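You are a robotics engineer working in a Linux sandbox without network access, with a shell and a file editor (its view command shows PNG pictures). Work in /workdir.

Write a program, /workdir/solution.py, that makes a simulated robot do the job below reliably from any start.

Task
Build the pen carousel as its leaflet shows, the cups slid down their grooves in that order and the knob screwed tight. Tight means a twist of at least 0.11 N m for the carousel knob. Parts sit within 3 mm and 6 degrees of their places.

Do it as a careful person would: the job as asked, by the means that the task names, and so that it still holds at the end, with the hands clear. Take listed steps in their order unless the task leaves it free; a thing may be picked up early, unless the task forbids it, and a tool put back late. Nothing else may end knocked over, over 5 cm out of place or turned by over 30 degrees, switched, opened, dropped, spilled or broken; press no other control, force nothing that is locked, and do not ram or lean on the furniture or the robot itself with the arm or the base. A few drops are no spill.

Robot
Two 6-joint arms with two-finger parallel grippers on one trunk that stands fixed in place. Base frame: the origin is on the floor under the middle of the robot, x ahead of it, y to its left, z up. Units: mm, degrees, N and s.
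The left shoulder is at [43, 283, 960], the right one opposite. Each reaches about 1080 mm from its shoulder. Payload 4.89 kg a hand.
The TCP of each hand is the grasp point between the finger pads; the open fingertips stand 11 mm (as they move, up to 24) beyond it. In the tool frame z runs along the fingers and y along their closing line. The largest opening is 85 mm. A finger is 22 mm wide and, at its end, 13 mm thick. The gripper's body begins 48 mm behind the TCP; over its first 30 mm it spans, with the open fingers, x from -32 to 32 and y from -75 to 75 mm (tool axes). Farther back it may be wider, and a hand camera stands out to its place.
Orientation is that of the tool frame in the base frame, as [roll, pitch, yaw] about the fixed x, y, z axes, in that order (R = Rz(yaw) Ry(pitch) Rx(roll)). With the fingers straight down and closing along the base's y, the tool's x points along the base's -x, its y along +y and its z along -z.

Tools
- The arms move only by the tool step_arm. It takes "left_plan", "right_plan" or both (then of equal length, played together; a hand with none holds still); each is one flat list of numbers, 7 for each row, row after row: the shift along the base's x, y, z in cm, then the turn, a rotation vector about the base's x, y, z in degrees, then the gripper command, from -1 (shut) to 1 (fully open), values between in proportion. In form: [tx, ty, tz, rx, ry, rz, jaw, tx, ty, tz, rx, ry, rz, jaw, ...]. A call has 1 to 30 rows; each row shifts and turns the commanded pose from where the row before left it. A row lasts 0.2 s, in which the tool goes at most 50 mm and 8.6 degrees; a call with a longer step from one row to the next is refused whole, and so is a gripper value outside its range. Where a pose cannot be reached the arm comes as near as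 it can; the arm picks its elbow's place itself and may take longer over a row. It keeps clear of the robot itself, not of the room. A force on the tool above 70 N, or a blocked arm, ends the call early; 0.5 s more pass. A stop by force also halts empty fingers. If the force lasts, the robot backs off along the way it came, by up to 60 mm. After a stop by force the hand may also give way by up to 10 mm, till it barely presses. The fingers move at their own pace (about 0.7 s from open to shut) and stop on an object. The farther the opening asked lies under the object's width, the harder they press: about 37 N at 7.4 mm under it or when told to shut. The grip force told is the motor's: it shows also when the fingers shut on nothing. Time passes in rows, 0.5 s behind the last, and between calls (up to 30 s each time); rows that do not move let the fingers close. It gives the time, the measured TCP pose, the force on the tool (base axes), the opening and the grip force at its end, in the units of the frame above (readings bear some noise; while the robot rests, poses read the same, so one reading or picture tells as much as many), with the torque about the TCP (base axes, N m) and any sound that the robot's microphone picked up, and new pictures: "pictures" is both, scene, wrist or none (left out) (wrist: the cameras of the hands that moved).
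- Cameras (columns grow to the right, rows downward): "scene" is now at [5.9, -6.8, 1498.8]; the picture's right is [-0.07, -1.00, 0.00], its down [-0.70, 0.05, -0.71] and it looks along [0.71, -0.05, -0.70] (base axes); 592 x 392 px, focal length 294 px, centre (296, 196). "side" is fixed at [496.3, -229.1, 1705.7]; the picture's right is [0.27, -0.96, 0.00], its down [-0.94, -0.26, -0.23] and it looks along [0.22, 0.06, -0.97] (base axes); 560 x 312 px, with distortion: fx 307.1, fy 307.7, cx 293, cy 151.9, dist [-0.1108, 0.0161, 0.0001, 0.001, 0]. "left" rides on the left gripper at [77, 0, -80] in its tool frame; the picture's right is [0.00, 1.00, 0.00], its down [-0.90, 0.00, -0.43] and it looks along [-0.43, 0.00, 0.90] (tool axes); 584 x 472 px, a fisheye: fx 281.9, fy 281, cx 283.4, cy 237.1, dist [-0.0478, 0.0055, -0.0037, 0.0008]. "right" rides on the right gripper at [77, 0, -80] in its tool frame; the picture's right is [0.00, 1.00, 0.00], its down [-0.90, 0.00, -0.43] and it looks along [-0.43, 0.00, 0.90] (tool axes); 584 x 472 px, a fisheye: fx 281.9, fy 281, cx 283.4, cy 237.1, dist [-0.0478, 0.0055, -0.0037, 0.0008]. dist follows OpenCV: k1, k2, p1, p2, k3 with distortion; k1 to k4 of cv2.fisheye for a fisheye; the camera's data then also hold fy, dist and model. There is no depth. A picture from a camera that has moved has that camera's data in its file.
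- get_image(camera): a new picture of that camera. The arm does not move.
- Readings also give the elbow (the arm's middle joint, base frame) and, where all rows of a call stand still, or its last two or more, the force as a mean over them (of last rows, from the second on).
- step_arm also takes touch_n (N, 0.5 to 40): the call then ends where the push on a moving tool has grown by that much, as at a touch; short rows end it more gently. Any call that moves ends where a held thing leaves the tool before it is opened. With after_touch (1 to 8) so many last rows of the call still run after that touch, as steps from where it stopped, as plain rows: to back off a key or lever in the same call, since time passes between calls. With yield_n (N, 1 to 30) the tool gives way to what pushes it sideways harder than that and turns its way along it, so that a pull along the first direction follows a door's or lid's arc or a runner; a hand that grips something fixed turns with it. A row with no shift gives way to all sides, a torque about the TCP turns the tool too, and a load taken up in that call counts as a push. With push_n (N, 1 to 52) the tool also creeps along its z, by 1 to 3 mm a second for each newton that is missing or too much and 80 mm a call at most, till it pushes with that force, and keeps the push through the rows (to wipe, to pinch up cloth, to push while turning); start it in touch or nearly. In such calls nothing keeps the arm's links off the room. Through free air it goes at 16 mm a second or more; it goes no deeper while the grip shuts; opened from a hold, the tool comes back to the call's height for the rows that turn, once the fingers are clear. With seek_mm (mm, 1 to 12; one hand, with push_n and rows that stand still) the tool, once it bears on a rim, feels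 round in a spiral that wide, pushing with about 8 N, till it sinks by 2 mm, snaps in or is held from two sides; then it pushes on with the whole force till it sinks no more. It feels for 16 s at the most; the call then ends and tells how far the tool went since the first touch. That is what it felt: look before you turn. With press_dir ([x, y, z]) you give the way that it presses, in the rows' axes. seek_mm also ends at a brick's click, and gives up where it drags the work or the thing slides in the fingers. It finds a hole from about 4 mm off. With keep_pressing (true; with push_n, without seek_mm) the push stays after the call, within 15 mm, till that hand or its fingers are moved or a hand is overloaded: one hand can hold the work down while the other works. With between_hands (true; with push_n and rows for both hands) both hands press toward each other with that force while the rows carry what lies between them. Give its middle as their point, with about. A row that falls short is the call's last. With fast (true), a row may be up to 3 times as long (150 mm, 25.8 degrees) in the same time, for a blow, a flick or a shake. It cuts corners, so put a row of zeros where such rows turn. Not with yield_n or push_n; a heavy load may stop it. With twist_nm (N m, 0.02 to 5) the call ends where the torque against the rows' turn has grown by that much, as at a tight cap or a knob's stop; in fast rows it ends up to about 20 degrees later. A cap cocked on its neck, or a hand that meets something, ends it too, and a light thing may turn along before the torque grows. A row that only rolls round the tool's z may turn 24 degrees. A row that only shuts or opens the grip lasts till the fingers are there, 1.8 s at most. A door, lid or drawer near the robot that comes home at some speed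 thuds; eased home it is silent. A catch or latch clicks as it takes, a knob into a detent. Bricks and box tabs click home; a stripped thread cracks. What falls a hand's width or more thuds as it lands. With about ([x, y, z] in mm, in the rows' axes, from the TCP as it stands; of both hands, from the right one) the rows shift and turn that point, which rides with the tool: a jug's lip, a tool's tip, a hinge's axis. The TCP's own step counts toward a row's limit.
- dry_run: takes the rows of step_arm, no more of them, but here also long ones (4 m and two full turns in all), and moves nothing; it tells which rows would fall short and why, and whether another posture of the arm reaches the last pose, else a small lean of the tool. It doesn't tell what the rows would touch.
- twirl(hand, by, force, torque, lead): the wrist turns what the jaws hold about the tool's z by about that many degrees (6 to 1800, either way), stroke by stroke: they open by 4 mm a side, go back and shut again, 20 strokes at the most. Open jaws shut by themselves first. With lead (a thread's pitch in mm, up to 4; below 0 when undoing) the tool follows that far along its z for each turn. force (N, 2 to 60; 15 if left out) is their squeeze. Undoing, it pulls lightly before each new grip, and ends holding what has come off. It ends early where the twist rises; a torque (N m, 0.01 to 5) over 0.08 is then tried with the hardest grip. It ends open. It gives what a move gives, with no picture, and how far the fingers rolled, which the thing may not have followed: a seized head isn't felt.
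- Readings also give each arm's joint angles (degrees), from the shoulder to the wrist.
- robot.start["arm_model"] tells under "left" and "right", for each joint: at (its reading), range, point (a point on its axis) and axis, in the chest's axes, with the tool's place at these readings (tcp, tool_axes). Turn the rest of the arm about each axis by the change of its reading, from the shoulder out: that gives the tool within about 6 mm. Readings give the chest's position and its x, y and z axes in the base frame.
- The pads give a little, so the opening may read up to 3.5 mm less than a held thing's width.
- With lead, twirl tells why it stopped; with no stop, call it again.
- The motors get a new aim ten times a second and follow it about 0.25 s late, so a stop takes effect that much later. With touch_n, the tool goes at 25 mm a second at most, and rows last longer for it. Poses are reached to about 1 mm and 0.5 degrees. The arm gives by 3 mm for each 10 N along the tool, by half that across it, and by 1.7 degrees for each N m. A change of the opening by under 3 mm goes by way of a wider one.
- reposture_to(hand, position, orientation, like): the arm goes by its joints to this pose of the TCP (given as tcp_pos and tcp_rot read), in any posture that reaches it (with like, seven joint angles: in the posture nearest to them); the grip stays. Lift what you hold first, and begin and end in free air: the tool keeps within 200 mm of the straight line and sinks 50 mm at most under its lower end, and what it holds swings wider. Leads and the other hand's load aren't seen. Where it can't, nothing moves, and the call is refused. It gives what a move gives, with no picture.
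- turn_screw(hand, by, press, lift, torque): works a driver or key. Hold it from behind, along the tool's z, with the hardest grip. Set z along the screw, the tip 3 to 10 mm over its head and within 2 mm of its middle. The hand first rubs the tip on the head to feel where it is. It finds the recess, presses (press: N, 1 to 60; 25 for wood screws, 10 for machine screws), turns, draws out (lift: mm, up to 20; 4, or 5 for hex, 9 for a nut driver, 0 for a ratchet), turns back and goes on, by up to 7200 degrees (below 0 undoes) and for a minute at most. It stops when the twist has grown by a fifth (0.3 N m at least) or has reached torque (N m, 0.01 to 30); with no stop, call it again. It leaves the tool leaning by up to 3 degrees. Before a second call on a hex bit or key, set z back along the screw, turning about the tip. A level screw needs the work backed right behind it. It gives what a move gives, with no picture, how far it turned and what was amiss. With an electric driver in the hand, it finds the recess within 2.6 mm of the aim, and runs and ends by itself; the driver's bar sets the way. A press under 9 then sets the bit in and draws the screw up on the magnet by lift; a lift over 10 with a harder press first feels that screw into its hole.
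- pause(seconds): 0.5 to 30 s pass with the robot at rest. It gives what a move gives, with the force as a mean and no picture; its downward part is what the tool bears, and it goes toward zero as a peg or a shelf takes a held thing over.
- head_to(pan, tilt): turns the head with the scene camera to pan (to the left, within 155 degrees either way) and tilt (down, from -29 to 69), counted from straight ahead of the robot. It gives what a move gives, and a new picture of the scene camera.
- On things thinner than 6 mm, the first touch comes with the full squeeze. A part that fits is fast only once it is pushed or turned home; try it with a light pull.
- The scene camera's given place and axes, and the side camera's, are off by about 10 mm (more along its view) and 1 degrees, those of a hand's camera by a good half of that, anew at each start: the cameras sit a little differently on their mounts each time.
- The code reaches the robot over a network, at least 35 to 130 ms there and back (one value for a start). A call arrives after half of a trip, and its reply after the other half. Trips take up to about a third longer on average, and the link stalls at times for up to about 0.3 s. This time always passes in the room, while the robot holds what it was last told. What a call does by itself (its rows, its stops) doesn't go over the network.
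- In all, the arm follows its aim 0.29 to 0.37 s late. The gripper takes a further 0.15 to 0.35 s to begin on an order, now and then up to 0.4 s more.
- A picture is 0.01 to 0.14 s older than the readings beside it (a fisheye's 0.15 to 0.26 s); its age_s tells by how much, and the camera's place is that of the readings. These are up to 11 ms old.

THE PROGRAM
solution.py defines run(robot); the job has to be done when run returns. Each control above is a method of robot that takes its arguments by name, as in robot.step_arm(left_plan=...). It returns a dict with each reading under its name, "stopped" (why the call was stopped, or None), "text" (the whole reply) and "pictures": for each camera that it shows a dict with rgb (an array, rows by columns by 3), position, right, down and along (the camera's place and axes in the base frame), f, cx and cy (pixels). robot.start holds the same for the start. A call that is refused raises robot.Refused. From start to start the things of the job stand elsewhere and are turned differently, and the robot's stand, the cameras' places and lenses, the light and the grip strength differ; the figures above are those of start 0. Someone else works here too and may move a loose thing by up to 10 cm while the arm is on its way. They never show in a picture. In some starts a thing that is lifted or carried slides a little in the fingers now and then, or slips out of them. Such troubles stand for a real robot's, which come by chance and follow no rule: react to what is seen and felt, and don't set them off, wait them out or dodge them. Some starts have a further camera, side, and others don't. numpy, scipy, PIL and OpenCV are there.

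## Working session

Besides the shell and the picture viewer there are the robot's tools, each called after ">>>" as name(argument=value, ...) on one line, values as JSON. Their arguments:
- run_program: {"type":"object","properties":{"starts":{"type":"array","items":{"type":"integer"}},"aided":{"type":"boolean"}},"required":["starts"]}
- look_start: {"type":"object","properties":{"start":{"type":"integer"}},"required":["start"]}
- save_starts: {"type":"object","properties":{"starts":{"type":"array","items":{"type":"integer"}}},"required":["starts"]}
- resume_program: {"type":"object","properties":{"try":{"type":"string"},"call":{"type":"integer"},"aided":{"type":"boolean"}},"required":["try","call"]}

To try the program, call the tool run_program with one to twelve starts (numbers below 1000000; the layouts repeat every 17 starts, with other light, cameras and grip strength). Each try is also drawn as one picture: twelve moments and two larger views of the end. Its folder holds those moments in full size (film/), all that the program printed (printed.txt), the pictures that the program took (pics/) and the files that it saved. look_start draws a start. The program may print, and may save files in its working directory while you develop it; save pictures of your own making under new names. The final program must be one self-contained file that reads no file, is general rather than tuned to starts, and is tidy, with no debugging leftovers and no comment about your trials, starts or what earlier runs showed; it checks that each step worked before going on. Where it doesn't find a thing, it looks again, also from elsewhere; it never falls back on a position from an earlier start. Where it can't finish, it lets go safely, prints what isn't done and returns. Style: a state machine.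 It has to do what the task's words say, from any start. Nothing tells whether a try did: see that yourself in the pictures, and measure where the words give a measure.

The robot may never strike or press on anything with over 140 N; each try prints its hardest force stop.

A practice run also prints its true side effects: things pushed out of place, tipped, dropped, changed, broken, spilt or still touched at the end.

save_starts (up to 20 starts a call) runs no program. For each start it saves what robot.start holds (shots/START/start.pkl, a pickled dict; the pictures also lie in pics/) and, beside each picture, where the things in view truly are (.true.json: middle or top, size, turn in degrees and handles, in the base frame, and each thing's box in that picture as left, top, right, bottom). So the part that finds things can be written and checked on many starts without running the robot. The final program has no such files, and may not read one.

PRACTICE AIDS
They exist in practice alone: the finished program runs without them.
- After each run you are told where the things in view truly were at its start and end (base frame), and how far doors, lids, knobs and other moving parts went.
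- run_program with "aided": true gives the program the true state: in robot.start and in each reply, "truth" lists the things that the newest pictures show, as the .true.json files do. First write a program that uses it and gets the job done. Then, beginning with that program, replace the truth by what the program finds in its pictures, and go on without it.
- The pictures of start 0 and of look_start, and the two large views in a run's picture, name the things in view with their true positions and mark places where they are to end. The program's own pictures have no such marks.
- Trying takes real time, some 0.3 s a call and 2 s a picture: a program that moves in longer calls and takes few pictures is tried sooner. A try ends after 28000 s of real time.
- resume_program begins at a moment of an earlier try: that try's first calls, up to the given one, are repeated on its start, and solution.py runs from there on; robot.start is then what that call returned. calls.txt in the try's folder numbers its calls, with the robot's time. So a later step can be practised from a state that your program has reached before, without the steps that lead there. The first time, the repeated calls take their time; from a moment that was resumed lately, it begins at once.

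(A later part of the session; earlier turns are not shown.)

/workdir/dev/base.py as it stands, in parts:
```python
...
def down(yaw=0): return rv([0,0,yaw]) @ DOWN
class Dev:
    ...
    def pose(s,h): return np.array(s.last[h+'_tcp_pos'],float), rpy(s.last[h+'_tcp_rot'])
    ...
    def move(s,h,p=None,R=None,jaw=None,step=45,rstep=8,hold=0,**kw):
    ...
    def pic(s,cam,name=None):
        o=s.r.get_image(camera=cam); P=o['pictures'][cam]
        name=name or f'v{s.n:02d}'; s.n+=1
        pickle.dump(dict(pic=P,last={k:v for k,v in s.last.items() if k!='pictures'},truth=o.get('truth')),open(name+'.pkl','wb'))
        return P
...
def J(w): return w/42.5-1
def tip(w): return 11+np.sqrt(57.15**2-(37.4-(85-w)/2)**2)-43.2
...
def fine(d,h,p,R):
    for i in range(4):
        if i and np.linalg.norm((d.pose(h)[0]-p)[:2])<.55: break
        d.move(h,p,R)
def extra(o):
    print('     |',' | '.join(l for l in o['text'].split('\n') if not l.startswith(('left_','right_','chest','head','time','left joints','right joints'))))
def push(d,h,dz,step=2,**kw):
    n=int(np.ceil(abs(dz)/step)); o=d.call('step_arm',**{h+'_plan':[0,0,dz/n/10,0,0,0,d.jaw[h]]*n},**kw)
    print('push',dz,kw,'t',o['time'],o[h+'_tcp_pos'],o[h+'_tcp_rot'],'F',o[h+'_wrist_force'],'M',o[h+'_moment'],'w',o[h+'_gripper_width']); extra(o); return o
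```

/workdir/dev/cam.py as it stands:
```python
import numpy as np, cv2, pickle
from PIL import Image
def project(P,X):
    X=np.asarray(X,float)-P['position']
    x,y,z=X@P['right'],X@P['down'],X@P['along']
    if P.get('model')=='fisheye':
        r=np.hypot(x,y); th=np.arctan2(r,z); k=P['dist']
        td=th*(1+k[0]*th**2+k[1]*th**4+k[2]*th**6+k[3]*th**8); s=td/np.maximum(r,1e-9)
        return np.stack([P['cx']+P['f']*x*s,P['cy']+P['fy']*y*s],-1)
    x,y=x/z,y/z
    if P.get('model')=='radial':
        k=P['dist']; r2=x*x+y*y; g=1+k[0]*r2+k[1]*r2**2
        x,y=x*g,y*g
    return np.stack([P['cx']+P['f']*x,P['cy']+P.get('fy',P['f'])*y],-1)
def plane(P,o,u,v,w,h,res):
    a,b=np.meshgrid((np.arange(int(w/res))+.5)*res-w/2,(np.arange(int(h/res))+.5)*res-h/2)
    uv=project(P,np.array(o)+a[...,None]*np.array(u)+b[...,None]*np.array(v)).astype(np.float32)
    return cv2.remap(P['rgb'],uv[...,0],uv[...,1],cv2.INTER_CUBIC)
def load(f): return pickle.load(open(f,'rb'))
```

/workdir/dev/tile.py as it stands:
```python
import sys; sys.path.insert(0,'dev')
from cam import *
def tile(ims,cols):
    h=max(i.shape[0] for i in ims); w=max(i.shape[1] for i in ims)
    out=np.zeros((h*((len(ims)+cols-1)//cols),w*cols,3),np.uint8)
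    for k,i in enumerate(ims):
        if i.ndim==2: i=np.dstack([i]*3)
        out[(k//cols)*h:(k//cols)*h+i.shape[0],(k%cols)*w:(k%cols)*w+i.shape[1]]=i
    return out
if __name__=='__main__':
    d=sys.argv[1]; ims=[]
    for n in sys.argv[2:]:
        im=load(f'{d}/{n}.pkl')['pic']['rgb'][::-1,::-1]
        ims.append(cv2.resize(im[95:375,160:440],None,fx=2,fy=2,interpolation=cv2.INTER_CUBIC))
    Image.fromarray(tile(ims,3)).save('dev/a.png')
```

>>> run_program(starts=[0], aided=true)

```text
start 0: the program ran to its end; ended at 40 s after 41 calls; force stops 0; side effects: none; picture: runs/007_start0/film.png
truly, at the start (base frame, mm): carousel foot middle [734.0, -96.0, 805.0], turned -98.0 degrees; bearing ring middle [623.0, 72.0, 734.0], turned -10.0 degrees; carousel turntable middle [804.0, 122.0, 786.0], turned -73.0 degrees; red pen cup middle [725.0, -292.0, 780.0], turned -96.0 degrees; yellow pen cup middle [849.0, -241.0, 774.0], turned 151.0 degrees; teal pen cup middle [904.0, -85.0, 768.0], turned 76.0 degrees; blue pen cup middle [639.0, -237.0, 762.0], turned -132.0 degrees; carousel knob middle [654.0, 199.0, 743.0], turned 172.0 degrees; teal washi tape roll middle [670.0, 300.0, 742.0], turned -90.0 degrees; yellow washi tape roll middle [780.0, 305.0, 737.0], turned -90.0 degrees; tape stand middle [710.0, 430.0, 761.0], turned -90.0 degrees; pink washi tape roll middle [860.0, 390.0, 737.0], turned -90.0 degrees
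truly, at the end (base frame, mm): carousel foot middle [734.0, -96.0, 805.0], turned -98.0 degrees; bearing ring middle [707.0, -112.0, 750.0], turned -17.0 degrees; carousel turntable middle [803.0, 121.0, 786.0], turned -80.0 degrees; red pen cup middle [725.0, -292.0, 780.0], turned -96.0 degrees; yellow pen cup middle [849.0, -241.0, 774.0], turned 151.0 degrees; teal pen cup middle [904.0, -85.0, 768.0], turned 76.0 degrees; blue pen cup middle [639.0, -237.0, 762.0], turned -132.0 degrees; carousel knob middle [654.0, 199.0, 743.0], turned 172.0 degrees; carousel leaflet middle [1098.0, -98.0, 863.0], turned -76.0 degrees
35 {'touch_n': 3} t 18.5 [734.3, -95.2, 904.6] [-179.6, 0.4, -180.0] F [0.8, -0.4, 0.6] M [0.0, 0.01, 0.0] w 0.1
     | stopped in row 3 (left hand): the force on the tool changed by as much as was asked; the commanded pose now lies on the row's line, as far along as the tool got
left t 20.9 -> [734.3 -95.2 904.6] err [0.1 0.1 0.2] [0. 0. 0.] F [0.6, 0.2, -0.9] M [-0.02, -0.01, 0.03] w 59.7 0.0 
     | 
left t 21.8 -> [734. -96. 940.] err [-0.9  0.1  0.7] [0. 0. 0.] F [-0.2, -0.8, -0.1] M [-0.03, -0.02, -0.01] w 59.7 0.0 
     | 
   truth [('bearing ring', [707.0, -112.0, 750.0], -17.0, 180)]
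   truth [('carousel foot', [734.0, -96.0, 805.0], -98.0, 0)]
left t 23.9 -> [804. 122. 940.] err [-0.3  0.9  2. ] [-0.1  0.1 -0. ] F [-0.2, -0.4, -0.2] M [-0.02, 0.01, 0.0] w 59.7 0.1 
   truth [('carousel turntable', [804.0, 122.0, 786.0], -73.0, 0)]
left t 25.7 -> [804. 122. 880.] err [ 0.2 -1.6 -0.8] [-0.  -0.1 -0. ] F [-0.3, -0.7, -0.4] M [-0.02, 0.02, -0.01] w 49.3 0.1 
left t 26.8 -> [804. 122. 828.] err [-0.5  0.6 -0.8] [ 0.1  0.1 -0. ] F [0.7, -0.3, -0.3] M [-0.03, -0.04, 0.0] w 49.3 0.0 
left t 27.6 -> [804. 122. 828.] err [ 0.2 -0.3 -0.9] [ 0.1  0.1 -0. ] F [0.5, 0.8, 0.3] M [0.02, 0.02, -0.02] w 49.3 0.1 
left t 29.9 -> [804.2 121.7 827.1] err [-0.1  0.  -0.1] [0. 0. 0.] F [-0.8, 0.7, 0.3] M [0.15, -0.04, 0.0] w 22.0 36.7 
     | 
left t 31.9 -> [ 804.  122. 1000.] err [1.  1.8 0.8] [0. 0. 0.] F [0.3, 0.2, -0.7] M [0.01, -0.02, -0.01] w 0.1 29.6 stopped in row 6 (left hand): the held thing left the tool; the commanded pose is now the measured one
     | stopped in row 6 (left hand): the held thing left the tool; the commanded pose is now the measured one
   truth [('carousel turntable', [803.0, 121.0, 786.0], -80.0, 0)]
off [  -2.    -2.8 -214.8]
left t 34.2 -> [ 736.   -93.2 1159.8] err [ 15.7  59.9 -47.2] [-0.  -0.2  0. ] F [-0.3, 0.1, 0.5] M [0.0, 0.03, -0.04] w 0.1 29.9 
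left t 35.1 -> [ 736.   -93.2 1159.8] err [ 14.3  57.7 -45.4] [-0.1 -0.3 -0. ] F [1.5, 0.3, -1.4] M [0.01, 0.01, 0.0] w 0.1 30.5 
left t 35.9 -> [ 736.   -93.2 1159.8] err [ 13.4  55.9 -43.9] [-0.2 -0.5 -0. ] F [1.0, 0.1, -0.1] M [0.01, -0.02, 0.02] w 0.1 30.0 
left t 36.8 -> [ 736.   -93.2 1159.8] err [ 11.   53.3 -42.1] [-0.3 -0.6 -0. ] F [-0.6, -0.3, -0.8] M [0.0, -0.02, 0.03] w 0.1 29.8 
push -25 {'touch_n': 3} t 40.2 [746.4, -39.6, 1093.9] [-179.7, 0.5, -180.0] F [-1.0, -0.1, -0.5] M [0.0, 0.02, 0.0] w 0.1
     | 
   truth [('carousel turntable', [803.0, 121.0, 786.0], -80.0, 0)]
```

```bash
cd /workdir; cat runs/007*/printed.txt | cut -c1-220 | head -40; tail -3 runs/007*/calls.txt
```

```text
right t 1.5 -> [ 500. -450. 1050.] err [-1.9  0.4 -1.8] [ 0.1 -0.2  0. ] F [0.1, -0.5, 0.1] M [0.01, 0.02, 0.01] w 85.2 0.1 
left t 4.0 -> [640.  72. 800.] err [-1.3  0.2  0.3] [-0.  -0.  -0.1] F [-0.6, -0.2, 0.2] M [0.03, -0.01, 0.0] w 60.3 0.1 
   truth [('bearing ring', [623.0, 72.0, 734.0], -10.0, 0)]
left t 5.0 -> [623.  72. 800.] err [-0.1  0.2 -0.1] [-0.  -0.  -0.1] F [-0.5, -0.2, -0.2] M [-0.05, -0.04, 0.03] w 60.3 0.0 
left t 6.1 -> [623.   72.  754.3] err [ 0.8 -1.  -0.3] [-0.  -0.  -0.1] F [-0.9, -0.4, -1.0] M [0.01, 0.02, 0.03] w 60.3 0.1 
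left t 7.0 -> [623.   72.  754.3] err [-0.2  0.3 -0.3] [-0.  -0.   0.4] F [-0.8, 0.3, 0.0] M [0.0, 0.0, -0.04] w 60.3 0.0 
left t 8.9 -> [622.8  72.3 754. ] err [0.  0.5 0. ] [0. 0. 0.] F [-0.1, 0.1, 0.8] M [0.01, 0.01, -0.02] w 40.5 36.6 
     | 
left t 10.6 -> [623.  72. 940.] err [ 0.2 -0.7 -0.2] [-0.   0.1 -0. ] F [-0.3, 0.3, -0.5] M [0.01, -0.02, -0.01] w 40.5 36.7 
     | 
   truth [('bearing ring', [623.0, 71.0, 920.0], 1.0, 0)]
off [ -0.2  -0.3 -19.8]
left t 12.6 -> [734.2 -95.7 913.3] err [-11.9  16.5   4.7] [ 0.1  0.1 -0. ] F [-0.3, 0.0, 0.0] M [0.04, 0.05, 0.0] w 0.1 14.2 stopped in row 5 (left hand): the held thing left the tool; the commanded pose is now the meas
left t 13.4 -> [734.2 -95.7 913.3] err [-0.4  0.7 -0.7] [ 0.2  0.1 -0. ] F [0.0, 0.3, 0.9] M [0.01, -0.03, 0.0] w 0.1 27.3 
left t 14.3 -> [734.2 -95.7 913.3] err [ 0.6 -0.3  0. ] [ 0.1  0.1 -0. ] F [0.3, -0.1, 0.8] M [0.03, 0.01, 0.0] w 0.1 27.7 
left t 15.2 -> [734.2 -95.7 913.3] err [0.4 0.6 0. ] [-0.4 -0.4 -0. ] F [0.0, -0.1, 0.5] M [0.03, 0.0, -0.02] w 0.1 27.1 
push -25 {'touch_n': 3} t 17.3 [734.3, -95.2, 904.6] [-179.6, 0.4, -180.0] F [-0.3, 0.2, 0.7] M [0.0, 0.0, 0.02] w 0.1
     | stopped in row 8 (left hand): the force on the tool changed by as much as was asked; the commanded pose now lies on the row's line, as far along as the tool got
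   truth [('bearing ring', [707.0, -112.0, 750.0], -17.0, 180)]
push -35 {'touch_n': 3} t 18.5 [734.3, -95.2, 904.6] [-179.6, 0.4, -180.0] F [0.8, -0.4, 0.6] M [0.0, 0.01, 0.0] w 0.1
     | stopped in row 3 (left hand): the force on the tool changed by as much as was asked; the commanded pose now lies on the row's line, as far along as the tool got
left t 20.9 -> [734.3 -95.2 904.6] err [0.1 0.1 0.2] [0. 0. 0.] F [0.6, 0.2, -0.9] M [-0.02, -0.01, 0.03] w 59.7 0.0 
     | 
left t 21.8 -> [734. -96. 940.] err [-0.9  0.1  0.7] [0. 0. 0.] F [-0.2, -0.8, -0.1] M [-0.03, -0.02, -0.01] w 59.7 0.0 
     | 
   truth [('bearing ring', [707.0, -112.0, 750.0], -17.0, 180)]
   truth [('carousel foot', [734.0, -96.0, 805.0], -98.0, 0)]
left t 23.9 -> [804. 122. 940.] err [-0.3  0.9  2. ] [-0.1  0.1 -0. ] F [-0.2, -0.4, -0.2] M [-0.02, 0.01, 0.0] w 59.7 0.1 
   truth [('carousel turntable', [804.0, 122.0, 786.0], -73.0, 0)]
left t 25.7 -> [804. 122. 880.] err [ 0.2 -1.6 -0.8] [-0.  -0.1 -0. ] F [-0.3, -0.7, -0.4] M [-0.02, 0.02, -0.01] w 49.3 0.1 
left t 26.8 -> [804. 122. 828.] err [-0.5  0.6 -0.8] [ 0.1  0.1 -0. ] F [0.7, -0.3, -0.3] M [-0.03, -0.04, 0.0] w 49.3 0.0 
left t 27.6 -> [804. 122. 828.] err [ 0.2 -0.3 -0.9] [ 0.1  0.1 -0. ] F [0.5, 0.8, 0.3] M [0.02, 0.02, -0.02] w 49.3 0.1 
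left t 29.9 -> [804.2 121.7 827.1] err [-0.1  0.  -0.1] [0. 0. 0.] F [-0.8, 0.7, 0.3] M [0.15, -0.04, 0.0] w 22.0 36.7 
     | 
left t 31.9 -> [ 804.  122. 1000.] err [1.  1.8 0.8] [0. 0. 0.] F [0.3, 0.2, -0.7] M [0.01, -0.02, -0.01] w 0.1 29.6 stopped in row 6 (left hand): the held thing left the tool; the commanded pose is now the measured one
     | stopped in row 6 (left hand): the held thing left the tool; the commanded pose is now the measured one
   truth [('carousel turntable', [803.0, 121.0, 786.0], -80.0, 0)]
off [  -2.    -2.8 -214.8]
left t 34.2 -> [ 736.   -93.2 1159.8] err [ 15.7  59.9 -47.2] [-0.  -0.2  0. ] F [-0.3, 0.1, 0.5] M [0.0, 0.03, -0.04] w 0.1 29.9 
left t 35.1 -> [ 736.   -93.2 1159.8] err [ 14.3  57.7 -45.4] [-0.1 -0.3 -0. ] F [1.5, 0.3, -1.4] M [0.01, 0.01, 0.0] w 0.1 30.5 
39 36.9 s get_image
40 40.2 s step_arm
41 40.3 s get_image
```

```bash
cd /workdir; python3 dev/tile.py runs/007_start0 r_pre r_held r_done; python3 -c "
from PIL import Image
a=Image.open('runs/007_start0/film.png'); print(a.size)"; cat runs/007_start0/calls.txt | head -40 | tr '\n' ';'
```

```text
(1280, 1000)
1 1.5 s step_arm;2 4.0 s step_arm;3 4.1 s get_image;4 5.0 s step_arm;5 5.0 s get_image;6 6.1 s step_arm;7 7.0 s step_arm;8 8.9 s step_arm;9 10.6 s step_arm;10 10.6 s get_image;11 10.7 s get_image;12 12.6 s step_arm;13 13.4 s step_arm;14 14.3 s step_arm;15 15.2 s step_arm;16 15.2 s get_image;17 17.3 s step_arm;18 17.4 s get_image;19 18.5 s step_arm;20 18.6 s get_image;21 20.9 s step_arm;22 21.8 s step_arm;23 21.8 s get_image;24 21.9 s get_image;25 22.0 s get_image;26 23.9 s step_arm;27 24.0 s get_image;28 25.7 s step_arm;29 26.8 s step_arm;30 27.6 s step_arm;31 29.9 s step_arm;32 31.9 s step_arm;33 32.0 s get_image;34 32.1 s get_image;35 34.2 s step_arm;36 35.1 s step_arm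;37 35.9 s step_arm;38 36.8 s step_arm;39 36.9 s get_image;40 40.2 s step_arm;
```

View /workdir/runs/007_start0/film.png

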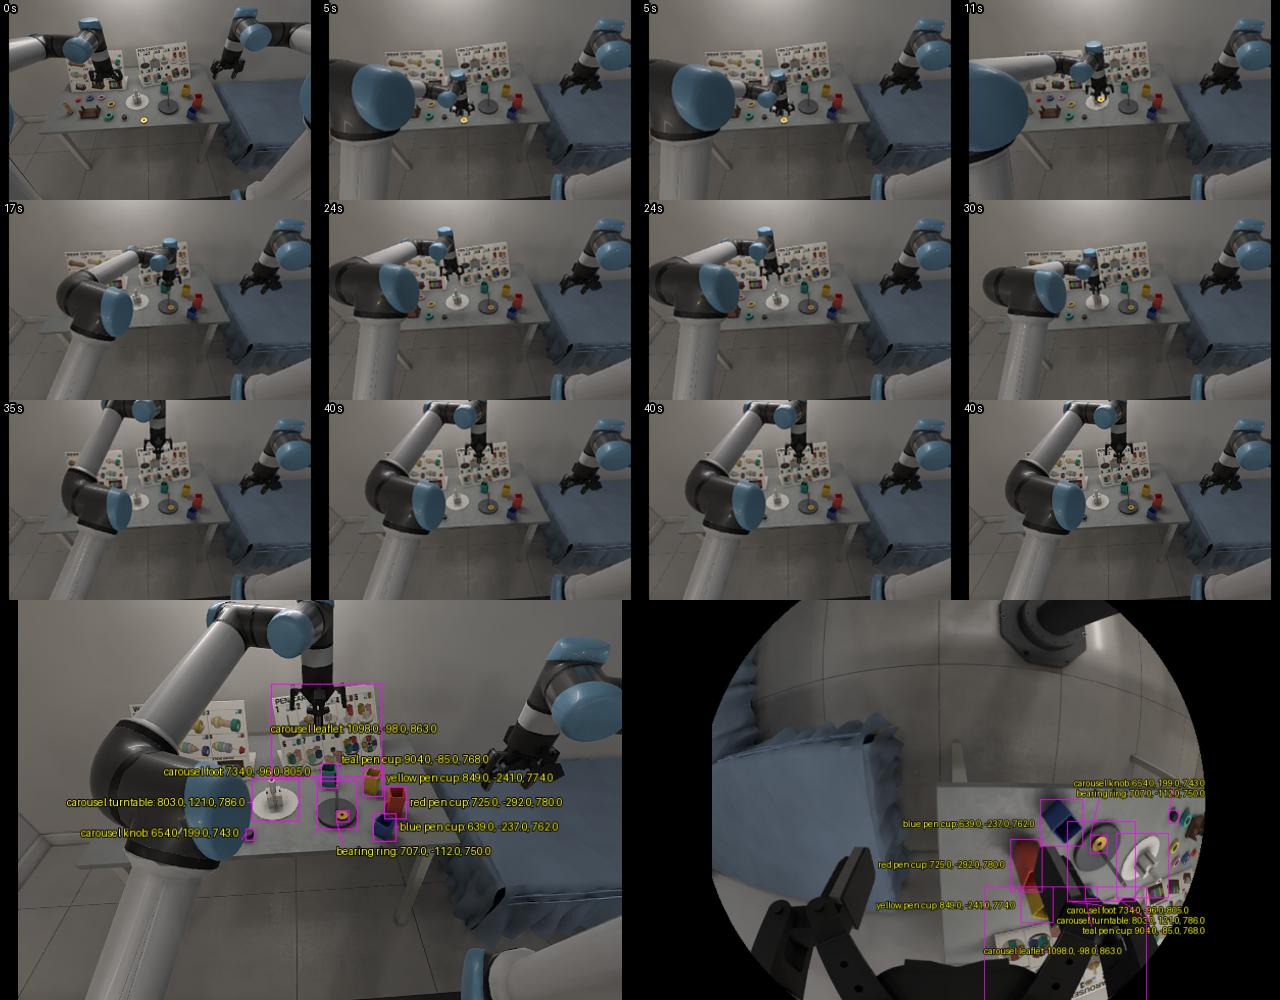

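View /workdir/dev/a.png

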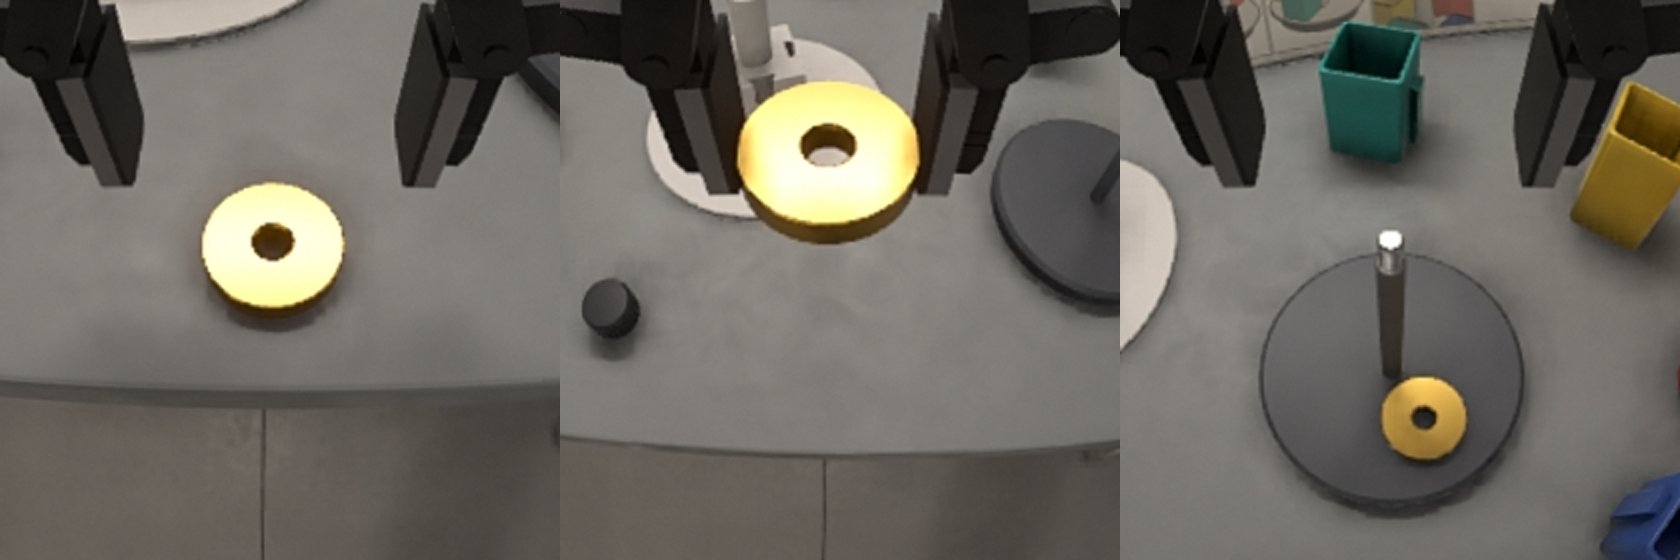

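```bash
cd /workdir; cat dev/base.py > solution.py; cat >> solution.py <<'E'
import io, contextlib
def run(robot):
    d=Dev(robot); log=[]
    def T(h,name):
        for cam in (h,'scene','side'):
            t=[t for t in robot.get_image(camera=cam)['truth'] if name in t['name']]
            if t: return t[0]
    with contextlib.redirect_stdout(io.StringIO()):
      for rep,step in enumerate((12,45,25)):
        for name,h,dz,w in (('turntable','left',42,50),('knob','left',10,50),('red pen','right',38,70)):
            t=T(h,name); c=np.array(t['centre']); c0=c.copy()
            if t['tilt']>5: continue
            yaw=(t['yaw']+90)%180-90 if 'pen' in name else 0
            d.move(h,[*d.pose(h)[0][:2],950]); d.move(h,[c[0],c[1],950],down(yaw),jaw=J(w)); d.move(h,c+[0,0,dz+50])
            t=T(h,name); c=np.array(t['centre'])
            if np.linalg.norm(c-c0)>5: log.append(f'{name} MOVED {c-c0}'); d.move(h,[c[0],c[1],950])
            d.move(h,c+[0,0,dz]); o=d.move(h,jaw=-1); w0=o[h+'_gripper_width']; off0=c-d.pose(h)[0]; t0=o['time']
            s=f'{name} step {step} w {w0} f {o[h+"_grip_force"]}'
            for k,q in enumerate(([0,0,dz+150],[-80,0,dz+150],[0,0,dz+150],[0,0,dz+12])):
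                o=d.move(h,c+q,step=step)
                if o['stopped']:
                    t=T(h,name); s+=f' LOST leg {k} after {o["time"]-t0:.1f}s {o["stopped"][:20]} now {t and (np.array(t["centre"])-c,t["tilt"])}'; break
            else:
                t=T(h,name); s+=f' slid {np.array(t["centre"])-d.pose(h)[0]-off0} tilt {t["tilt"]}'
                push(d,h,-16,touch_n=4)
            d.move(h,jaw=J(w),hold=2); d.move(h,[*d.pose(h)[0][:2],950])
            log.append(s)
        d.move('right',[600,-350,1000])
    print('\n'.join(log))
E
```

```text
(no output)
```

>>> run_program(starts=[0,1,2,3,17], aided=true)

```text
start 0: the program ran to its end; ended at 189 s after 139 calls; force stops 0; side effects: none; picture: runs/008_start0/film.png
truly, at the start (base frame, mm): carousel foot middle [734.0, -96.0, 805.0], turned -98.0 degrees; bearing ring middle [623.0, 72.0, 734.0], turned -10.0 degrees; carousel turntable middle [804.0, 122.0, 786.0], turned -73.0 degrees; red pen cup middle [725.0, -292.0, 780.0], turned -96.0 degrees; yellow pen cup middle [849.0, -241.0, 774.0], turned 151.0 degrees; teal pen cup middle [904.0, -85.0, 768.0], turned 76.0 degrees; blue pen cup middle [639.0, -237.0, 762.0], turned -132.0 degrees; carousel knob middle [654.0, 199.0, 743.0], turned 172.0 degrees; teal washi tape roll middle [670.0, 300.0, 742.0], turned -90.0 degrees; yellow washi tape roll middle [780.0, 305.0, 737.0], turned -90.0 degrees; tape stand middle [710.0, 430.0, 761.0], turned -90.0 degrees; pink washi tape roll middle [860.0, 390.0, 737.0], turned -90.0 degrees
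truly, at the end (base frame, mm): carousel foot middle [734.0, -96.0, 805.0], turned -98.0 degrees; bearing ring middle [623.0, 72.0, 734.0], turned -10.0 degrees; carousel turntable middle [805.0, 119.0, 786.0], turned -73.0 degrees; red pen cup middle [728.0, -294.0, 780.0], turned -96.0 degrees; yellow pen cup middle [849.0, -241.0, 774.0], turned 151.0 degrees; teal pen cup middle [904.0, -85.0, 768.0], turned 76.0 degrees; blue pen cup middle [639.0, -237.0, 762.0], turned -132.0 degrees; carousel knob middle [613.0, 159.0, 743.0], turned 169.0 degrees; teal washi tape roll middle [670.0, 300.0, 742.0], turned -90.0 degrees; yellow washi tape roll middle [780.0, 305.0, 737.0], turned -90.0 degrees; tape stand middle [710.0, 430.0, 761.0], turned -90.0 degrees; pink washi tape roll middle [860.0, 390.0, 737.0], turned -90.0 degrees
turntable step 12 w 21.9 f 36.9 slid [ 0.5 -1.6  0. ] tilt 0
knob MOVED [-37. -39.   0.]
knob step 12 w 31.7 f 36.8 slid [-5.3 -0.7 -0.1] tilt 0
red pen step 12 w 50.2 f 36.1 slid [-0.4  0.1  0.3] tilt 0
turntable step 45 w 21.8 f 36.0 slid [-0.1 -0.4  0. ] tilt 0
knob step 45 w 31.7 f 33.5 slid [ 0.6 -1.4 -1.4] tilt 0
red pen step 45 w 49.9 f 36.5 slid [-0.2 -0.4  0. ] tilt 0
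turntable step 25 w 21.9 f 36.8 slid [-0.8  0.5  0. ] tilt 0
knob step 25 w 31.6 f 36.9 slid [0.3 0.1 0.2] tilt 0
red pen step 25 w 50.2 f 36.6 slid [0.3 0.4 0.1] tilt 0

start 1: the program ran to its end; ended at 196 s after 139 calls; force stops 0; side effects: none; picture: runs/008_start1/film.png
truly, at the start (base frame, mm): carousel foot middle [753.0, -27.0, 805.0], turned -94.0 degrees; bearing ring middle [617.0, -29.0, 734.0], turned 50.0 degrees; carousel turntable middle [833.0, 172.0, 786.0], turned -89.0 degrees; red pen cup middle [661.0, -270.0, 780.0], turned 118.0 degrees; yellow pen cup middle [639.0, -179.0, 774.0], turned 109.0 degrees; teal pen cup middle [804.0, -166.0, 768.0], turned 174.0 degrees; blue pen cup middle [892.0, -335.0, 762.0], turned -179.0 degrees; carousel knob middle [695.0, 158.0, 743.0], turned -102.0 degrees; teal washi tape roll middle [670.0, 300.0, 742.0], turned -90.0 degrees; yellow washi tape roll middle [780.0, 305.0, 737.0], turned -90.0 degrees; tape stand middle [710.0, 430.0, 761.0], turned -90.0 degrees; pink washi tape roll middle [860.0, 390.0, 737.0], turned -90.0 degrees
truly, at the end (base frame, mm): carousel foot middle [753.0, -27.0, 805.0], turned -94.0 degrees; bearing ring middle [617.0, -29.0, 734.0], turned 50.0 degrees; carousel turntable middle [904.0, 138.0, 786.0], turned -90.0 degrees; red pen cup middle [663.0, -270.0, 780.0], turned 118.0 degrees; yellow pen cup middle [639.0, -179.0, 774.0], turned 109.0 degrees; teal pen cup middle [804.0, -166.0, 768.0], turned 174.0 degrees; blue pen cup middle [892.0, -335.0, 762.0], turned -179.0 degrees; carousel knob middle [693.0, 157.0, 743.0], turned -90.0 degrees; teal washi tape roll middle [670.0, 300.0, 742.0], turned -90.0 degrees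; yellow washi tape roll middle [780.0, 305.0, 737.0], turned -90.0 degrees; tape stand middle [710.0, 430.0, 761.0], turned -90.0 degrees; pink washi tape roll middle [860.0, 390.0, 737.0], turned -90.0 degrees; blue washi tape roll middle [860.0, 475.0, 740.0], turned -90.0 degrees; tape spindle middle [730.0, 570.0, 783.0], turned -90.0 degrees
turntable MOVED [ 45. -35.   0.]
turntable step 12 w 0.1 f 20.8 slid [ 23.6   3.  -12.5] tilt 0
knob step 12 w 31.7 f 25.0 slid [-0.2  0.6 -0.1] tilt 0
red pen step 12 w 49.8 f 24.1 slid [ 0.3  0.  -0.3] tilt 0
turntable step 45 w 20.9 f 24.4 slid [ 0.7  0.5 -0.1] tilt 1
knob step 45 w 30.7 f 24.9 slid [-0.6 -0.8 -0.7] tilt 0
red pen step 45 w 50.3 f 24.8 slid [-0.7 -0.1  0.2] tilt 0
turntable step 25 w 20.3 f 25.0 slid [-1.4  0.2 -6.6] tilt 1
knob step 25 w 30.8 f 24.9 slid [-0.2  0.2 -0.7] tilt 0
red pen step 25 w 49.8 f 24.5 slid [-0.1  0.  -0.7] tilt 0

start 2: the program ran to its end; ended at 183 s after 138 calls; force stops 0; side effects: none; picture: runs/008_start2/film.png
truly, at the start (base frame, mm): carousel foot middle [757.0, -63.0, 805.0], turned -87.0 degrees; bearing ring middle [768.0, -205.0, 734.0], turned -56.0 degrees; carousel turntable middle [821.0, 136.0, 786.0], turned -72.0 degrees; red pen cup middle [669.0, -271.0, 780.0], turned 169.0 degrees; yellow pen cup middle [644.0, -190.0, 774.0], turned -94.0 degrees; teal pen cup middle [910.0, -135.0, 768.0], turned -108.0 degrees; blue pen cup middle [834.0, -301.0, 762.0], turned 10.0 degrees; carousel knob middle [682.0, 63.0, 743.0], turned 87.0 degrees; teal washi tape roll middle [670.0, 300.0, 742.0], turned -90.0 degrees; yellow washi tape roll middle [780.0, 305.0, 737.0], turned -90.0 degrees
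truly, at the end (base frame, mm): carousel foot middle [757.0, -63.0, 805.0], turned -87.0 degrees; bearing ring middle [768.0, -205.0, 734.0], turned -56.0 degrees; carousel turntable middle [741.0, 171.0, 786.0], turned -69.0 degrees; red pen cup middle [672.0, -271.0, 780.0], turned 169.0 degrees; yellow pen cup middle [644.0, -190.0, 774.0], turned -94.0 degrees; teal pen cup middle [910.0, -135.0, 768.0], turned -108.0 degrees; blue pen cup middle [834.0, -301.0, 762.0], turned 10.0 degrees; carousel knob middle [684.0, 65.0, 743.0], turned 90.0 degrees; teal washi tape roll middle [670.0, 300.0, 742.0], turned -90.0 degrees; yellow washi tape roll middle [780.0, 305.0, 737.0], turned -90.0 degrees; tape stand middle [710.0, 430.0, 761.0], turned -90.0 degrees; pink washi tape roll middle [860.0, 390.0, 737.0], turned -90.0 degrees; carousel leaflet middle [1072.0, -83.0, 863.0], turned -95.0 degrees
turntable step 12 w 22.0 f 34.1 slid [ 0.5 -1.  -0.5] tilt 0
knob step 12 w 30.9 f 33.7 slid [-0.1  2.1  0. ] tilt 0
red pen step 12 w 49.9 f 33.9 slid [-0.6 -2.6  0.6] tilt 0
turntable step 45 w 22.0 f 33.9 slid [0.2 0.3 0.5] tilt 0
knob step 45 w 30.8 f 33.6 slid [ 0.2 -1.5 -0.7] tilt 0
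red pen step 45 w 49.9 f 33.3 slid [-0.5 -3.  -0.2] tilt 0
turntable step 25 w 21.8 f 34.2 slid [-0.1 -0.8 -0.8] tilt 0
knob step 25 w 30.9 f 33.7 slid [-0.1  0.6  0.3] tilt 1
red pen step 25 w 50.1 f 33.6 slid [-0.1  1.2  0.3] tilt 0

start 3: the program ran to its end; ended at 183 s after 135 calls; force stops 1, the hardest at 70 N; side effects: none; picture: runs/008_start3/film.png
truly, at the start (base frame, mm): carousel foot middle [730.0, -60.0, 805.0], turned -90.0 degrees; bearing ring middle [650.0, 62.0, 734.0], turned -102.0 degrees; carousel turntable middle [794.0, 136.0, 786.0], turned -87.0 degrees; red pen cup middle [745.0, -305.0, 780.0], turned 29.0 degrees; yellow pen cup middle [736.0, -195.0, 774.0], turned -98.0 degrees; teal pen cup middle [848.0, -152.0, 768.0], turned -10.0 degrees; blue pen cup middle [647.0, -297.0, 762.0], turned -112.0 degrees; carousel knob middle [850.0, -27.0, 743.0], turned -13.0 degrees; teal washi tape roll middle [670.0, 300.0, 742.0], turned -90.0 degrees; yellow washi tape roll middle [780.0, 305.0, 737.0], turned -90.0 degrees; tape stand middle [710.0, 430.0, 761.0], turned -90.0 degrees
truly, at the end (base frame, mm): carousel foot middle [730.0, -60.0, 805.0], turned -90.0 degrees; bearing ring middle [650.0, 62.0, 734.0], turned -102.0 degrees; carousel turntable middle [835.0, 181.0, 786.0], turned -90.0 degrees; red pen cup middle [745.0, -303.0, 780.0], turned 29.0 degrees; yellow pen cup middle [736.0, -195.0, 774.0], turned -98.0 degrees; teal pen cup middle [848.0, -152.0, 768.0], turned -10.0 degrees; blue pen cup middle [647.0, -297.0, 762.0], turned -112.0 degrees; carousel knob middle [851.0, -30.0, 743.0], turned -13.0 degrees; carousel leaflet middle [1102.0, -114.0, 863.0], turned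 -77.0 degrees; yellow washi tape roll middle [780.0, 305.0, 737.0], turned -90.0 degrees; teal washi tape roll middle [670.0, 300.0, 742.0], turned -90.0 degrees
turntable MOVED [28. 42.  0.]
turntable step 12 w 0.1 f 32.2 LOST leg 0 after 1.1s stopped in row 3 (le now (array([12.,  2.,  0.]), 0)
knob step 12 w 31.4 f 41.3 slid [ 0.2  1.7 -0.4] tilt 0
red pen step 12 w 49.9 f 41.4 slid [ 0.9 -1.   0. ] tilt 0
turntable step 45 w 20.5 f 41.9 slid [ 0.   1.7 -0.8] tilt 0
knob step 45 w 31.7 f 41.2 slid [-0.1  0.  -0.5] tilt 1
red pen step 45 w 50.1 f 41.5 slid [-0.7  1.2  0.4] tilt 0
turntable step 25 w 20.3 f 42.2 slid [-0.5  0.1  0.6] tilt 0
knob step 25 w 31.7 f 41.3 slid [-0.1  0.8 -0.6] tilt 0
red pen step 25 w 50.1 f 42.2 slid [ 0.8 -0.6 -0.2] tilt 0

start 17: the program ran to its end; ended at 181 s after 134 calls; force stops 0; side effects: none; picture: runs/008_start17/film.png
truly, at the start (base frame, mm): carousel foot middle [734.0, -96.0, 805.0], turned -98.0 degrees; bearing ring middle [623.0, 72.0, 734.0], turned -10.0 degrees; carousel turntable middle [804.0, 122.0, 786.0], turned -73.0 degrees; red pen cup middle [725.0, -292.0, 780.0], turned -96.0 degrees; yellow pen cup middle [849.0, -241.0, 774.0], turned 151.0 degrees; teal pen cup middle [904.0, -85.0, 768.0], turned 76.0 degrees; blue pen cup middle [639.0, -237.0, 762.0], turned -132.0 degrees; carousel knob middle [654.0, 199.0, 743.0], turned 172.0 degrees; teal washi tape roll middle [670.0, 300.0, 742.0], turned -90.0 degrees; yellow washi tape roll middle [780.0, 305.0, 737.0], turned -90.0 degrees; tape stand middle [710.0, 430.0, 761.0], turned -90.0 degrees
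truly, at the end (base frame, mm): carousel foot middle [734.0, -96.0, 805.0], turned -98.0 degrees; bearing ring middle [623.0, 72.0, 734.0], turned -10.0 degrees; carousel turntable middle [801.0, 124.0, 786.0], turned -79.0 degrees; red pen cup middle [724.0, -289.0, 780.0], turned -96.0 degrees; yellow pen cup middle [849.0, -241.0, 774.0], turned 151.0 degrees; teal pen cup middle [904.0, -85.0, 768.0], turned 76.0 degrees; blue pen cup middle [639.0, -237.0, 762.0], turned -132.0 degrees; carousel knob middle [651.0, 198.0, 743.0], turned -179.0 degrees; teal washi tape roll middle [670.0, 300.0, 742.0], turned -90.0 degrees; yellow washi tape roll middle [780.0, 305.0, 737.0], turned -90.0 degrees; tape stand middle [710.0, 430.0, 761.0], turned -90.0 degrees; pink washi tape roll middle [860.0, 390.0, 737.0], turned -90.0 degrees; blue washi tape roll middle [860.0, 475.0, 740.0], turned -90.0 degrees; tape spindle middle [730.0, 570.0, 783.0], turned -90.0 degrees
turntable step 12 w 22.0 f 41.1 LOST leg 0 after 2.3s stopped in row 9 (le now (array([1., 0., 0.]), 0)
knob step 12 w 31.7 f 40.8 slid [-0.1 -0.1 -0.6] tilt 1
red pen step 12 w 49.8 f 40.9 slid [-0.2  0.1  0.2] tilt 0
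turntable step 45 w 21.4 f 41.3 slid [ 0.  -0.5 -0.6] tilt 0
knob step 45 w 30.8 f 40.1 slid [ 0.1  1.2 -0.3] tilt 0
red pen step 45 w 50.1 f 39.9 slid [ 0.   0.6 -2.5] tilt 0
turntable step 25 w 21.7 f 40.5 slid [ 0.3 -0.3 -0.4] tilt 0
knob step 25 w 31.0 f 40.8 slid [ 0.2 -2.2 -0.2] tilt 0
red pen step 25 w 49.8 f 40.7 slid [-0.5  0.   0.1] tilt 0
```

```bash
cd /workdir
cat >> dev/base.py <<'E'
def T(d,h,name,show=True):
    for cam in (h,'scene','side'):
        t=[t for t in d.r.get_image(camera=cam)['truth'] if name in t['name']]
        if t:
            if show: print('   truth',name,t[0]['centre'],t[0]['yaw'],t[0]['tilt'],t[0].get('foot_top_z'))
            return t[0]
def grab(d,h,name,dz,w,yaw=lambda t:0,shift=0):
    for _ in range(4):
        t=T(d,h,name); c=np.array(t['centre']); R=down(yaw(t)); c=c+shift*np.array([np.cos(np.radians(t['yaw'])),np.sin(np.radians(t['yaw'])),0])
        d.move(h,[*d.pose(h)[0][:2],950]); d.move(h,[c[0],c[1],950],R,jaw=J(w)); d.move(h,c+[0,0,dz+45],hold=5)
        if np.linalg.norm(np.array(T(d,h,name,False)['centre'])-t['centre'])<2: break
    fine(d,h,c+[0,0,dz],R); d.move(h,jaw=-1); return c
E
cat dev/base.py > solution.py; cat >> solution.py <<'E'
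def run(robot):
    d=Dev(robot); h='left'
    d.move('right',[500,-450,1050])
    c=grab(d,h,'ring',tip(41)-3,60)
    d.move(h,[c[0],c[1],925],step=25)
    F=np.array(T(d,h,'foot')['centre']); F[2]=881
    d.move(h,[F[0],F[1],925],step=25)
    d.pic(h,'r_held'); t=T(d,h,'ring'); off=np.array(t['centre'])-d.pose(h)[0]; print('off',off)
    fine(d,h,F-off+[0,0,4.5+8],down(0))
    d.pic(h,'r_above')
    push(d,h,-25,touch_n=3)
    T(d,h,'ring')
    push(d,h,-35,touch_n=3)
    d.pic(h,'r_on')
    extra(d.move(h,jaw=J(60),hold=3))
    extra(d.move(h,[F[0],F[1],940]))
    T(d,h,'ring'); T(d,h,'foot');  d.pic(h,'r_done')
    c=grab(d,h,'turntable',42,50)
    extra(d.move(h,[c[0],c[1],990],hold=2,step=25))
    d.move(h,[F[0],F[1],990],step=25)
    d.pic(h,'t_held'); t=T(d,h,'turntable'); off=np.array(t['centre'])-d.pose(h)[0]; print('off',off)
    fine(d,h,F-off+[0,0,56+8],down(0))
    d.pic(h,'t_above')
    push(d,h,-25,touch_n=4)
    T(d,h,'turntable')
    push(d,h,-58,touch_n=4)
    push(d,h,-58,touch_n=4)
    T(d,h,'turntable'); T(d,h,'foot')
E
```

```text
(no output)
```

>>> run_program(starts=[0], aided=true)

```text
start 0: the program ran to its end; ended at 62 s after 54 calls; force stops 0; side effects: pc table is still touched; picture: runs/009_start0/film.png
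truly, at the start (base frame, mm): carousel foot middle [734.0, -96.0, 805.0], turned -98.0 degrees; bearing ring middle [623.0, 72.0, 734.0], turned -10.0 degrees; carousel turntable middle [804.0, 122.0, 786.0], turned -73.0 degrees; red pen cup middle [725.0, -292.0, 780.0], turned -96.0 degrees; yellow pen cup middle [849.0, -241.0, 774.0], turned 151.0 degrees; teal pen cup middle [904.0, -85.0, 768.0], turned 76.0 degrees; blue pen cup middle [639.0, -237.0, 762.0], turned -132.0 degrees; carousel knob middle [654.0, 199.0, 743.0], turned 172.0 degrees; teal washi tape roll middle [670.0, 300.0, 742.0], turned -90.0 degrees; yellow washi tape roll middle [780.0, 305.0, 737.0], turned -90.0 degrees; tape stand middle [710.0, 430.0, 761.0], turned -90.0 degrees; pink washi tape roll middle [860.0, 390.0, 737.0], turned -90.0 degrees
truly, at the end (base frame, mm): carousel foot middle [734.0, -96.0, 805.0], turned -98.0 degrees; bearing ring middle [734.0, -97.0, 750.0], turned -2.0 degrees; carousel turntable middle [734.0, -96.0, 874.0], turned -74.0 degrees; red pen cup middle [725.0, -292.0, 780.0], turned -96.0 degrees; yellow pen cup middle [849.0, -241.0, 774.0], turned 151.0 degrees; teal pen cup middle [904.0, -85.0, 768.0], turned 76.0 degrees; blue pen cup middle [639.0, -237.0, 762.0], turned -132.0 degrees; carousel knob middle [654.0, 199.0, 743.0], turned 172.0 degrees; carousel leaflet middle [1098.0, -98.0, 863.0], turned -76.0 degrees; teal washi tape roll middle [670.0, 300.0, 742.0], turned -90.0 degrees; yellow washi tape roll middle [780.0, 305.0, 737.0], turned -90.0 degrees
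0 0 [746.0, 755.0]
   truth foot [734.0, -96.0, 805.0] -98.0 0 [730.0, 881.0]
   truth turntable [804.0, 122.0, 786.0] -73.0 0 [730.0, 842.0]
left t 35.5 -> [733.4 -95.8 950. ] err [-0.1  0.3 -0.8] [ 0.1 -0.  -0. ] F [-0.9, -0.1, -0.1] M [0.03, 0.01, -0.01] w 59.8 0.0 
left t 37.3 -> [804. 122. 950.] err [1.7 1.3 0.7] [-0.3 -0.3 -0.1] F [-0.4, -0.1, 0.2] M [-0.02, -0.03, -0.02] w 50.1 0.1 
left t 39.4 -> [804. 122. 873.] err [-0.5  0.2 -0.4] [ 0.1 -0.   0. ] F [0.4, -0.4, 0.2] M [0.0, -0.01, -0.01] w 50.1 0.0 
left t 40.5 -> [804. 122. 828.] err [ 0.4 -2.   1. ] [-0.1  0.2 -0.1] F [-0.5, 0.1, 0.3] M [-0.03, 0.01, -0.04] w 50.1 0.1 
left t 41.4 -> [804. 122. 828.] err [-0.8 -0.5 -0.8] [-0.1  0.2 -0.1] F [-0.5, 0.6, 0.1] M [-0.01, -0.02, 0.04] w 50.1 0.1 
left t 42.3 -> [804. 122. 828.] err [ 0.3  0.3 -0.9] [ 0.3 -0.3  0.5] F [-0.5, 0.9, -0.1] M [0.0, -0.02, 0.01] w 50.1 0.0 
left t 44.4 -> [804.3 122.3 827.1] err [-0.1  0.   0.1] [-0.   0.  -0.1] F [0.0, 0.3, 0.3] M [-0.09, -0.03, 0.0] w 22.2 36.7 
left t 46.9 -> [804. 122. 990.] err [-0.3 -0.6 -0.3] [0. 0. 0.] F [-0.7, 0.5, -2.2] M [0.03, 0.01, 0.02] w 22.2 36.3 
     | 
left t 49.5 -> [734. -96. 990.] err [-1.7  1.2  0.8] [ 0.  -0.   0.1] F [0.3, 0.3, -2.0] M [0.01, 0.02, 0.02] w 21.6 36.5 
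   truth turntable [732.0, -95.0, 950.0] -73.0 0 [893.0, 1006.0]
off [ -0.3  -0.2 -40.8]
left t 50.6 -> [734.3 -95.8 985.8] err [1.  0.5 0.3] [-0.2  0.2 -0.1] F [-0.3, 0.2, -2.3] M [0.0, 0.01, 0.01] w 21.6 36.2 
left t 51.5 -> [734.3 -95.8 985.8] err [ 0.2  0.3 -1.1] [ 0.3 -0.2 -0.1] F [0.7, -0.2, -2.1] M [0.02, 0.01, 0.01] w 21.6 36.9 
push -25 {'touch_n': 4} t 54.9 [734.7, -96.0, 959.8] [179.8, 0.2, 179.9] F [-0.1, 0.4, -2.3] M [0.04, -0.04, 0.01] w 21.6
     | 
   truth turntable [735.0, -96.0, 919.0] -74.0 0 [862.0, 975.0]
push -58 {'touch_n': 4} t 60.4 [734.9, -95.5, 916.2] [179.9, 0.1, 179.9] F [0.7, -1.1, -2.5] M [-0.11, 0.0, -0.01] w 21.6
     | stopped in row 24 (left hand): the force on the tool changed by as much as was asked; the commanded pose now lies on the row's line, as far along as the tool got
push -58 {'touch_n': 4} t 61.6 [734.5, -95.7, 915.5] [179.8, 0.2, 179.9] F [-0.3, -0.8, -1.8] M [-0.08, 0.01, 0.05] w 21.6
     | stopped in row 3 (left hand): the force on the tool changed by as much as was asked; the commanded pose now lies on the row's line, as far along as the tool got
   truth turntable [734.0, -96.0, 874.0] -74.0 0 [818.0, 931.0]
   truth foot [734.0, -96.0, 805.0] -98.0 0 [730.0, 881.0]
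```

```bash
cd /workdir; cat runs/009*/printed.txt | cut -c1-220 | sed -n 12,36p; tail -1 runs/009*/calls.txt
```

```text
left t 14.8 -> [687.  121.  753.8] err [-0.2 -0.2 -0.4] [0. 0. 0.] F [-0.7, -0.5, 1.2] M [0.02, 0.02, 0.01] w 60.4 0.0 
left t 16.7 -> [686.8 120.8 753.4] err [0.1 0.  0.1] [0. 0. 0.] F [0.1, 0.2, 0.9] M [0.01, 0.01, 0.02] w 41.5 36.9 
left t 18.8 -> [687. 121. 925.] err [ 0.9 -0.8  2. ] [0. 0. 0.] F [0.8, -0.4, -2.3] M [0.0, 0.02, -0.02] w 41.5 36.6 
   truth foot [734.0, -96.0, 805.0] -98.0 0 [730.0, 881.0]
left t 21.3 -> [734. -96. 925.] err [-0.9  0.9 -1.8] [ 0.   0.1 -0.1] F [0.0, -0.7, -1.1] M [0.02, 0.01, 0.02] w 41.5 37.1 
   truth ring [733.0, -95.0, 904.0] -11.0 0 [900.0, 909.0]
off [ -0.1   0.1 -19.2]
left t 22.4 -> [734.1 -96.1 912.7] err [1.3 0.6 0.8] [ 0.  -0.2  0.3] F [0.2, -0.3, -1.3] M [0.02, 0.02, 0.0] w 41.5 37.0 
left t 23.2 -> [734.1 -96.1 912.7] err [-0.1  0.4  0.5] [-0.   0.1  0. ] F [-0.5, -0.1, -0.6] M [-0.03, 0.0, 0.02] w 41.5 36.7 
push -25 {'touch_n': 3} t 26.6 [733.9, -96.5, 888.9] [-180.0, -0.1, 180.0] F [-0.6, -0.2, -1.1] M [-0.02, -0.01, -0.02] w 41.5
     | 
   truth ring [734.0, -97.0, 870.0] -11.0 0 [866.0, 875.0]
push -35 {'touch_n': 3} t 31.0 [734.5, -96.9, 854.2] [-180.0, -0.1, 180.0] F [0.4, 0.0, -0.8] M [-0.08, -0.02, -0.01] w 40.6
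     | 
left t 33.1 -> [734.5 -96.9 854.2] err [0.  0.  0.1] [0. 0. 0.] F [-0.2, -0.1, -0.4] M [-0.01, -0.02, -0.03] w 59.8 0.0 
     | heard: thud
left t 34.2 -> [734. -96. 940.] err [-0.6  0.2  1.5] [0. 0. 0.] F [-0.5, 0.5, 0.6] M [0.01, 0.02, 0.02] w 59.8 0.1 
     | 
   truth ring [734.0, -97.0, 750.0] -2.0 0 [746.0, 755.0]
   truth foot [734.0, -96.0, 805.0] -98.0 0 [730.0, 881.0]
   truth turntable [804.0, 122.0, 786.0] -73.0 0 [730.0, 842.0]
left t 35.5 -> [733.4 -95.8 950. ] err [-0.1  0.3 -0.8] [ 0.1 -0.  -0. ] F [-0.9, -0.1, -0.1] M [0.03, 0.01, -0.01] w 59.8 0.0 
left t 37.3 -> [804. 122. 950.] err [1.7 1.3 0.7] [-0.3 -0.3 -0.1] F [-0.4, -0.1, 0.2] M [-0.02, -0.03, -0.02] w 50.1 0.1 
left t 39.4 -> [804. 122. 873.] err [-0.5  0.2 -0.4] [ 0.1 -0.   0. ] F [0.4, -0.4, 0.2] M [0.0, -0.01, -0.01] w 50.1 0.0 
left t 40.5 -> [804. 122. 828.] err [ 0.4 -2.   1. ] [-0.1  0.2 -0.1] F [-0.5, 0.1, 0.3] M [-0.03, 0.01, -0.04] w 50.1 0.1 
54 61.8 s get_image
```

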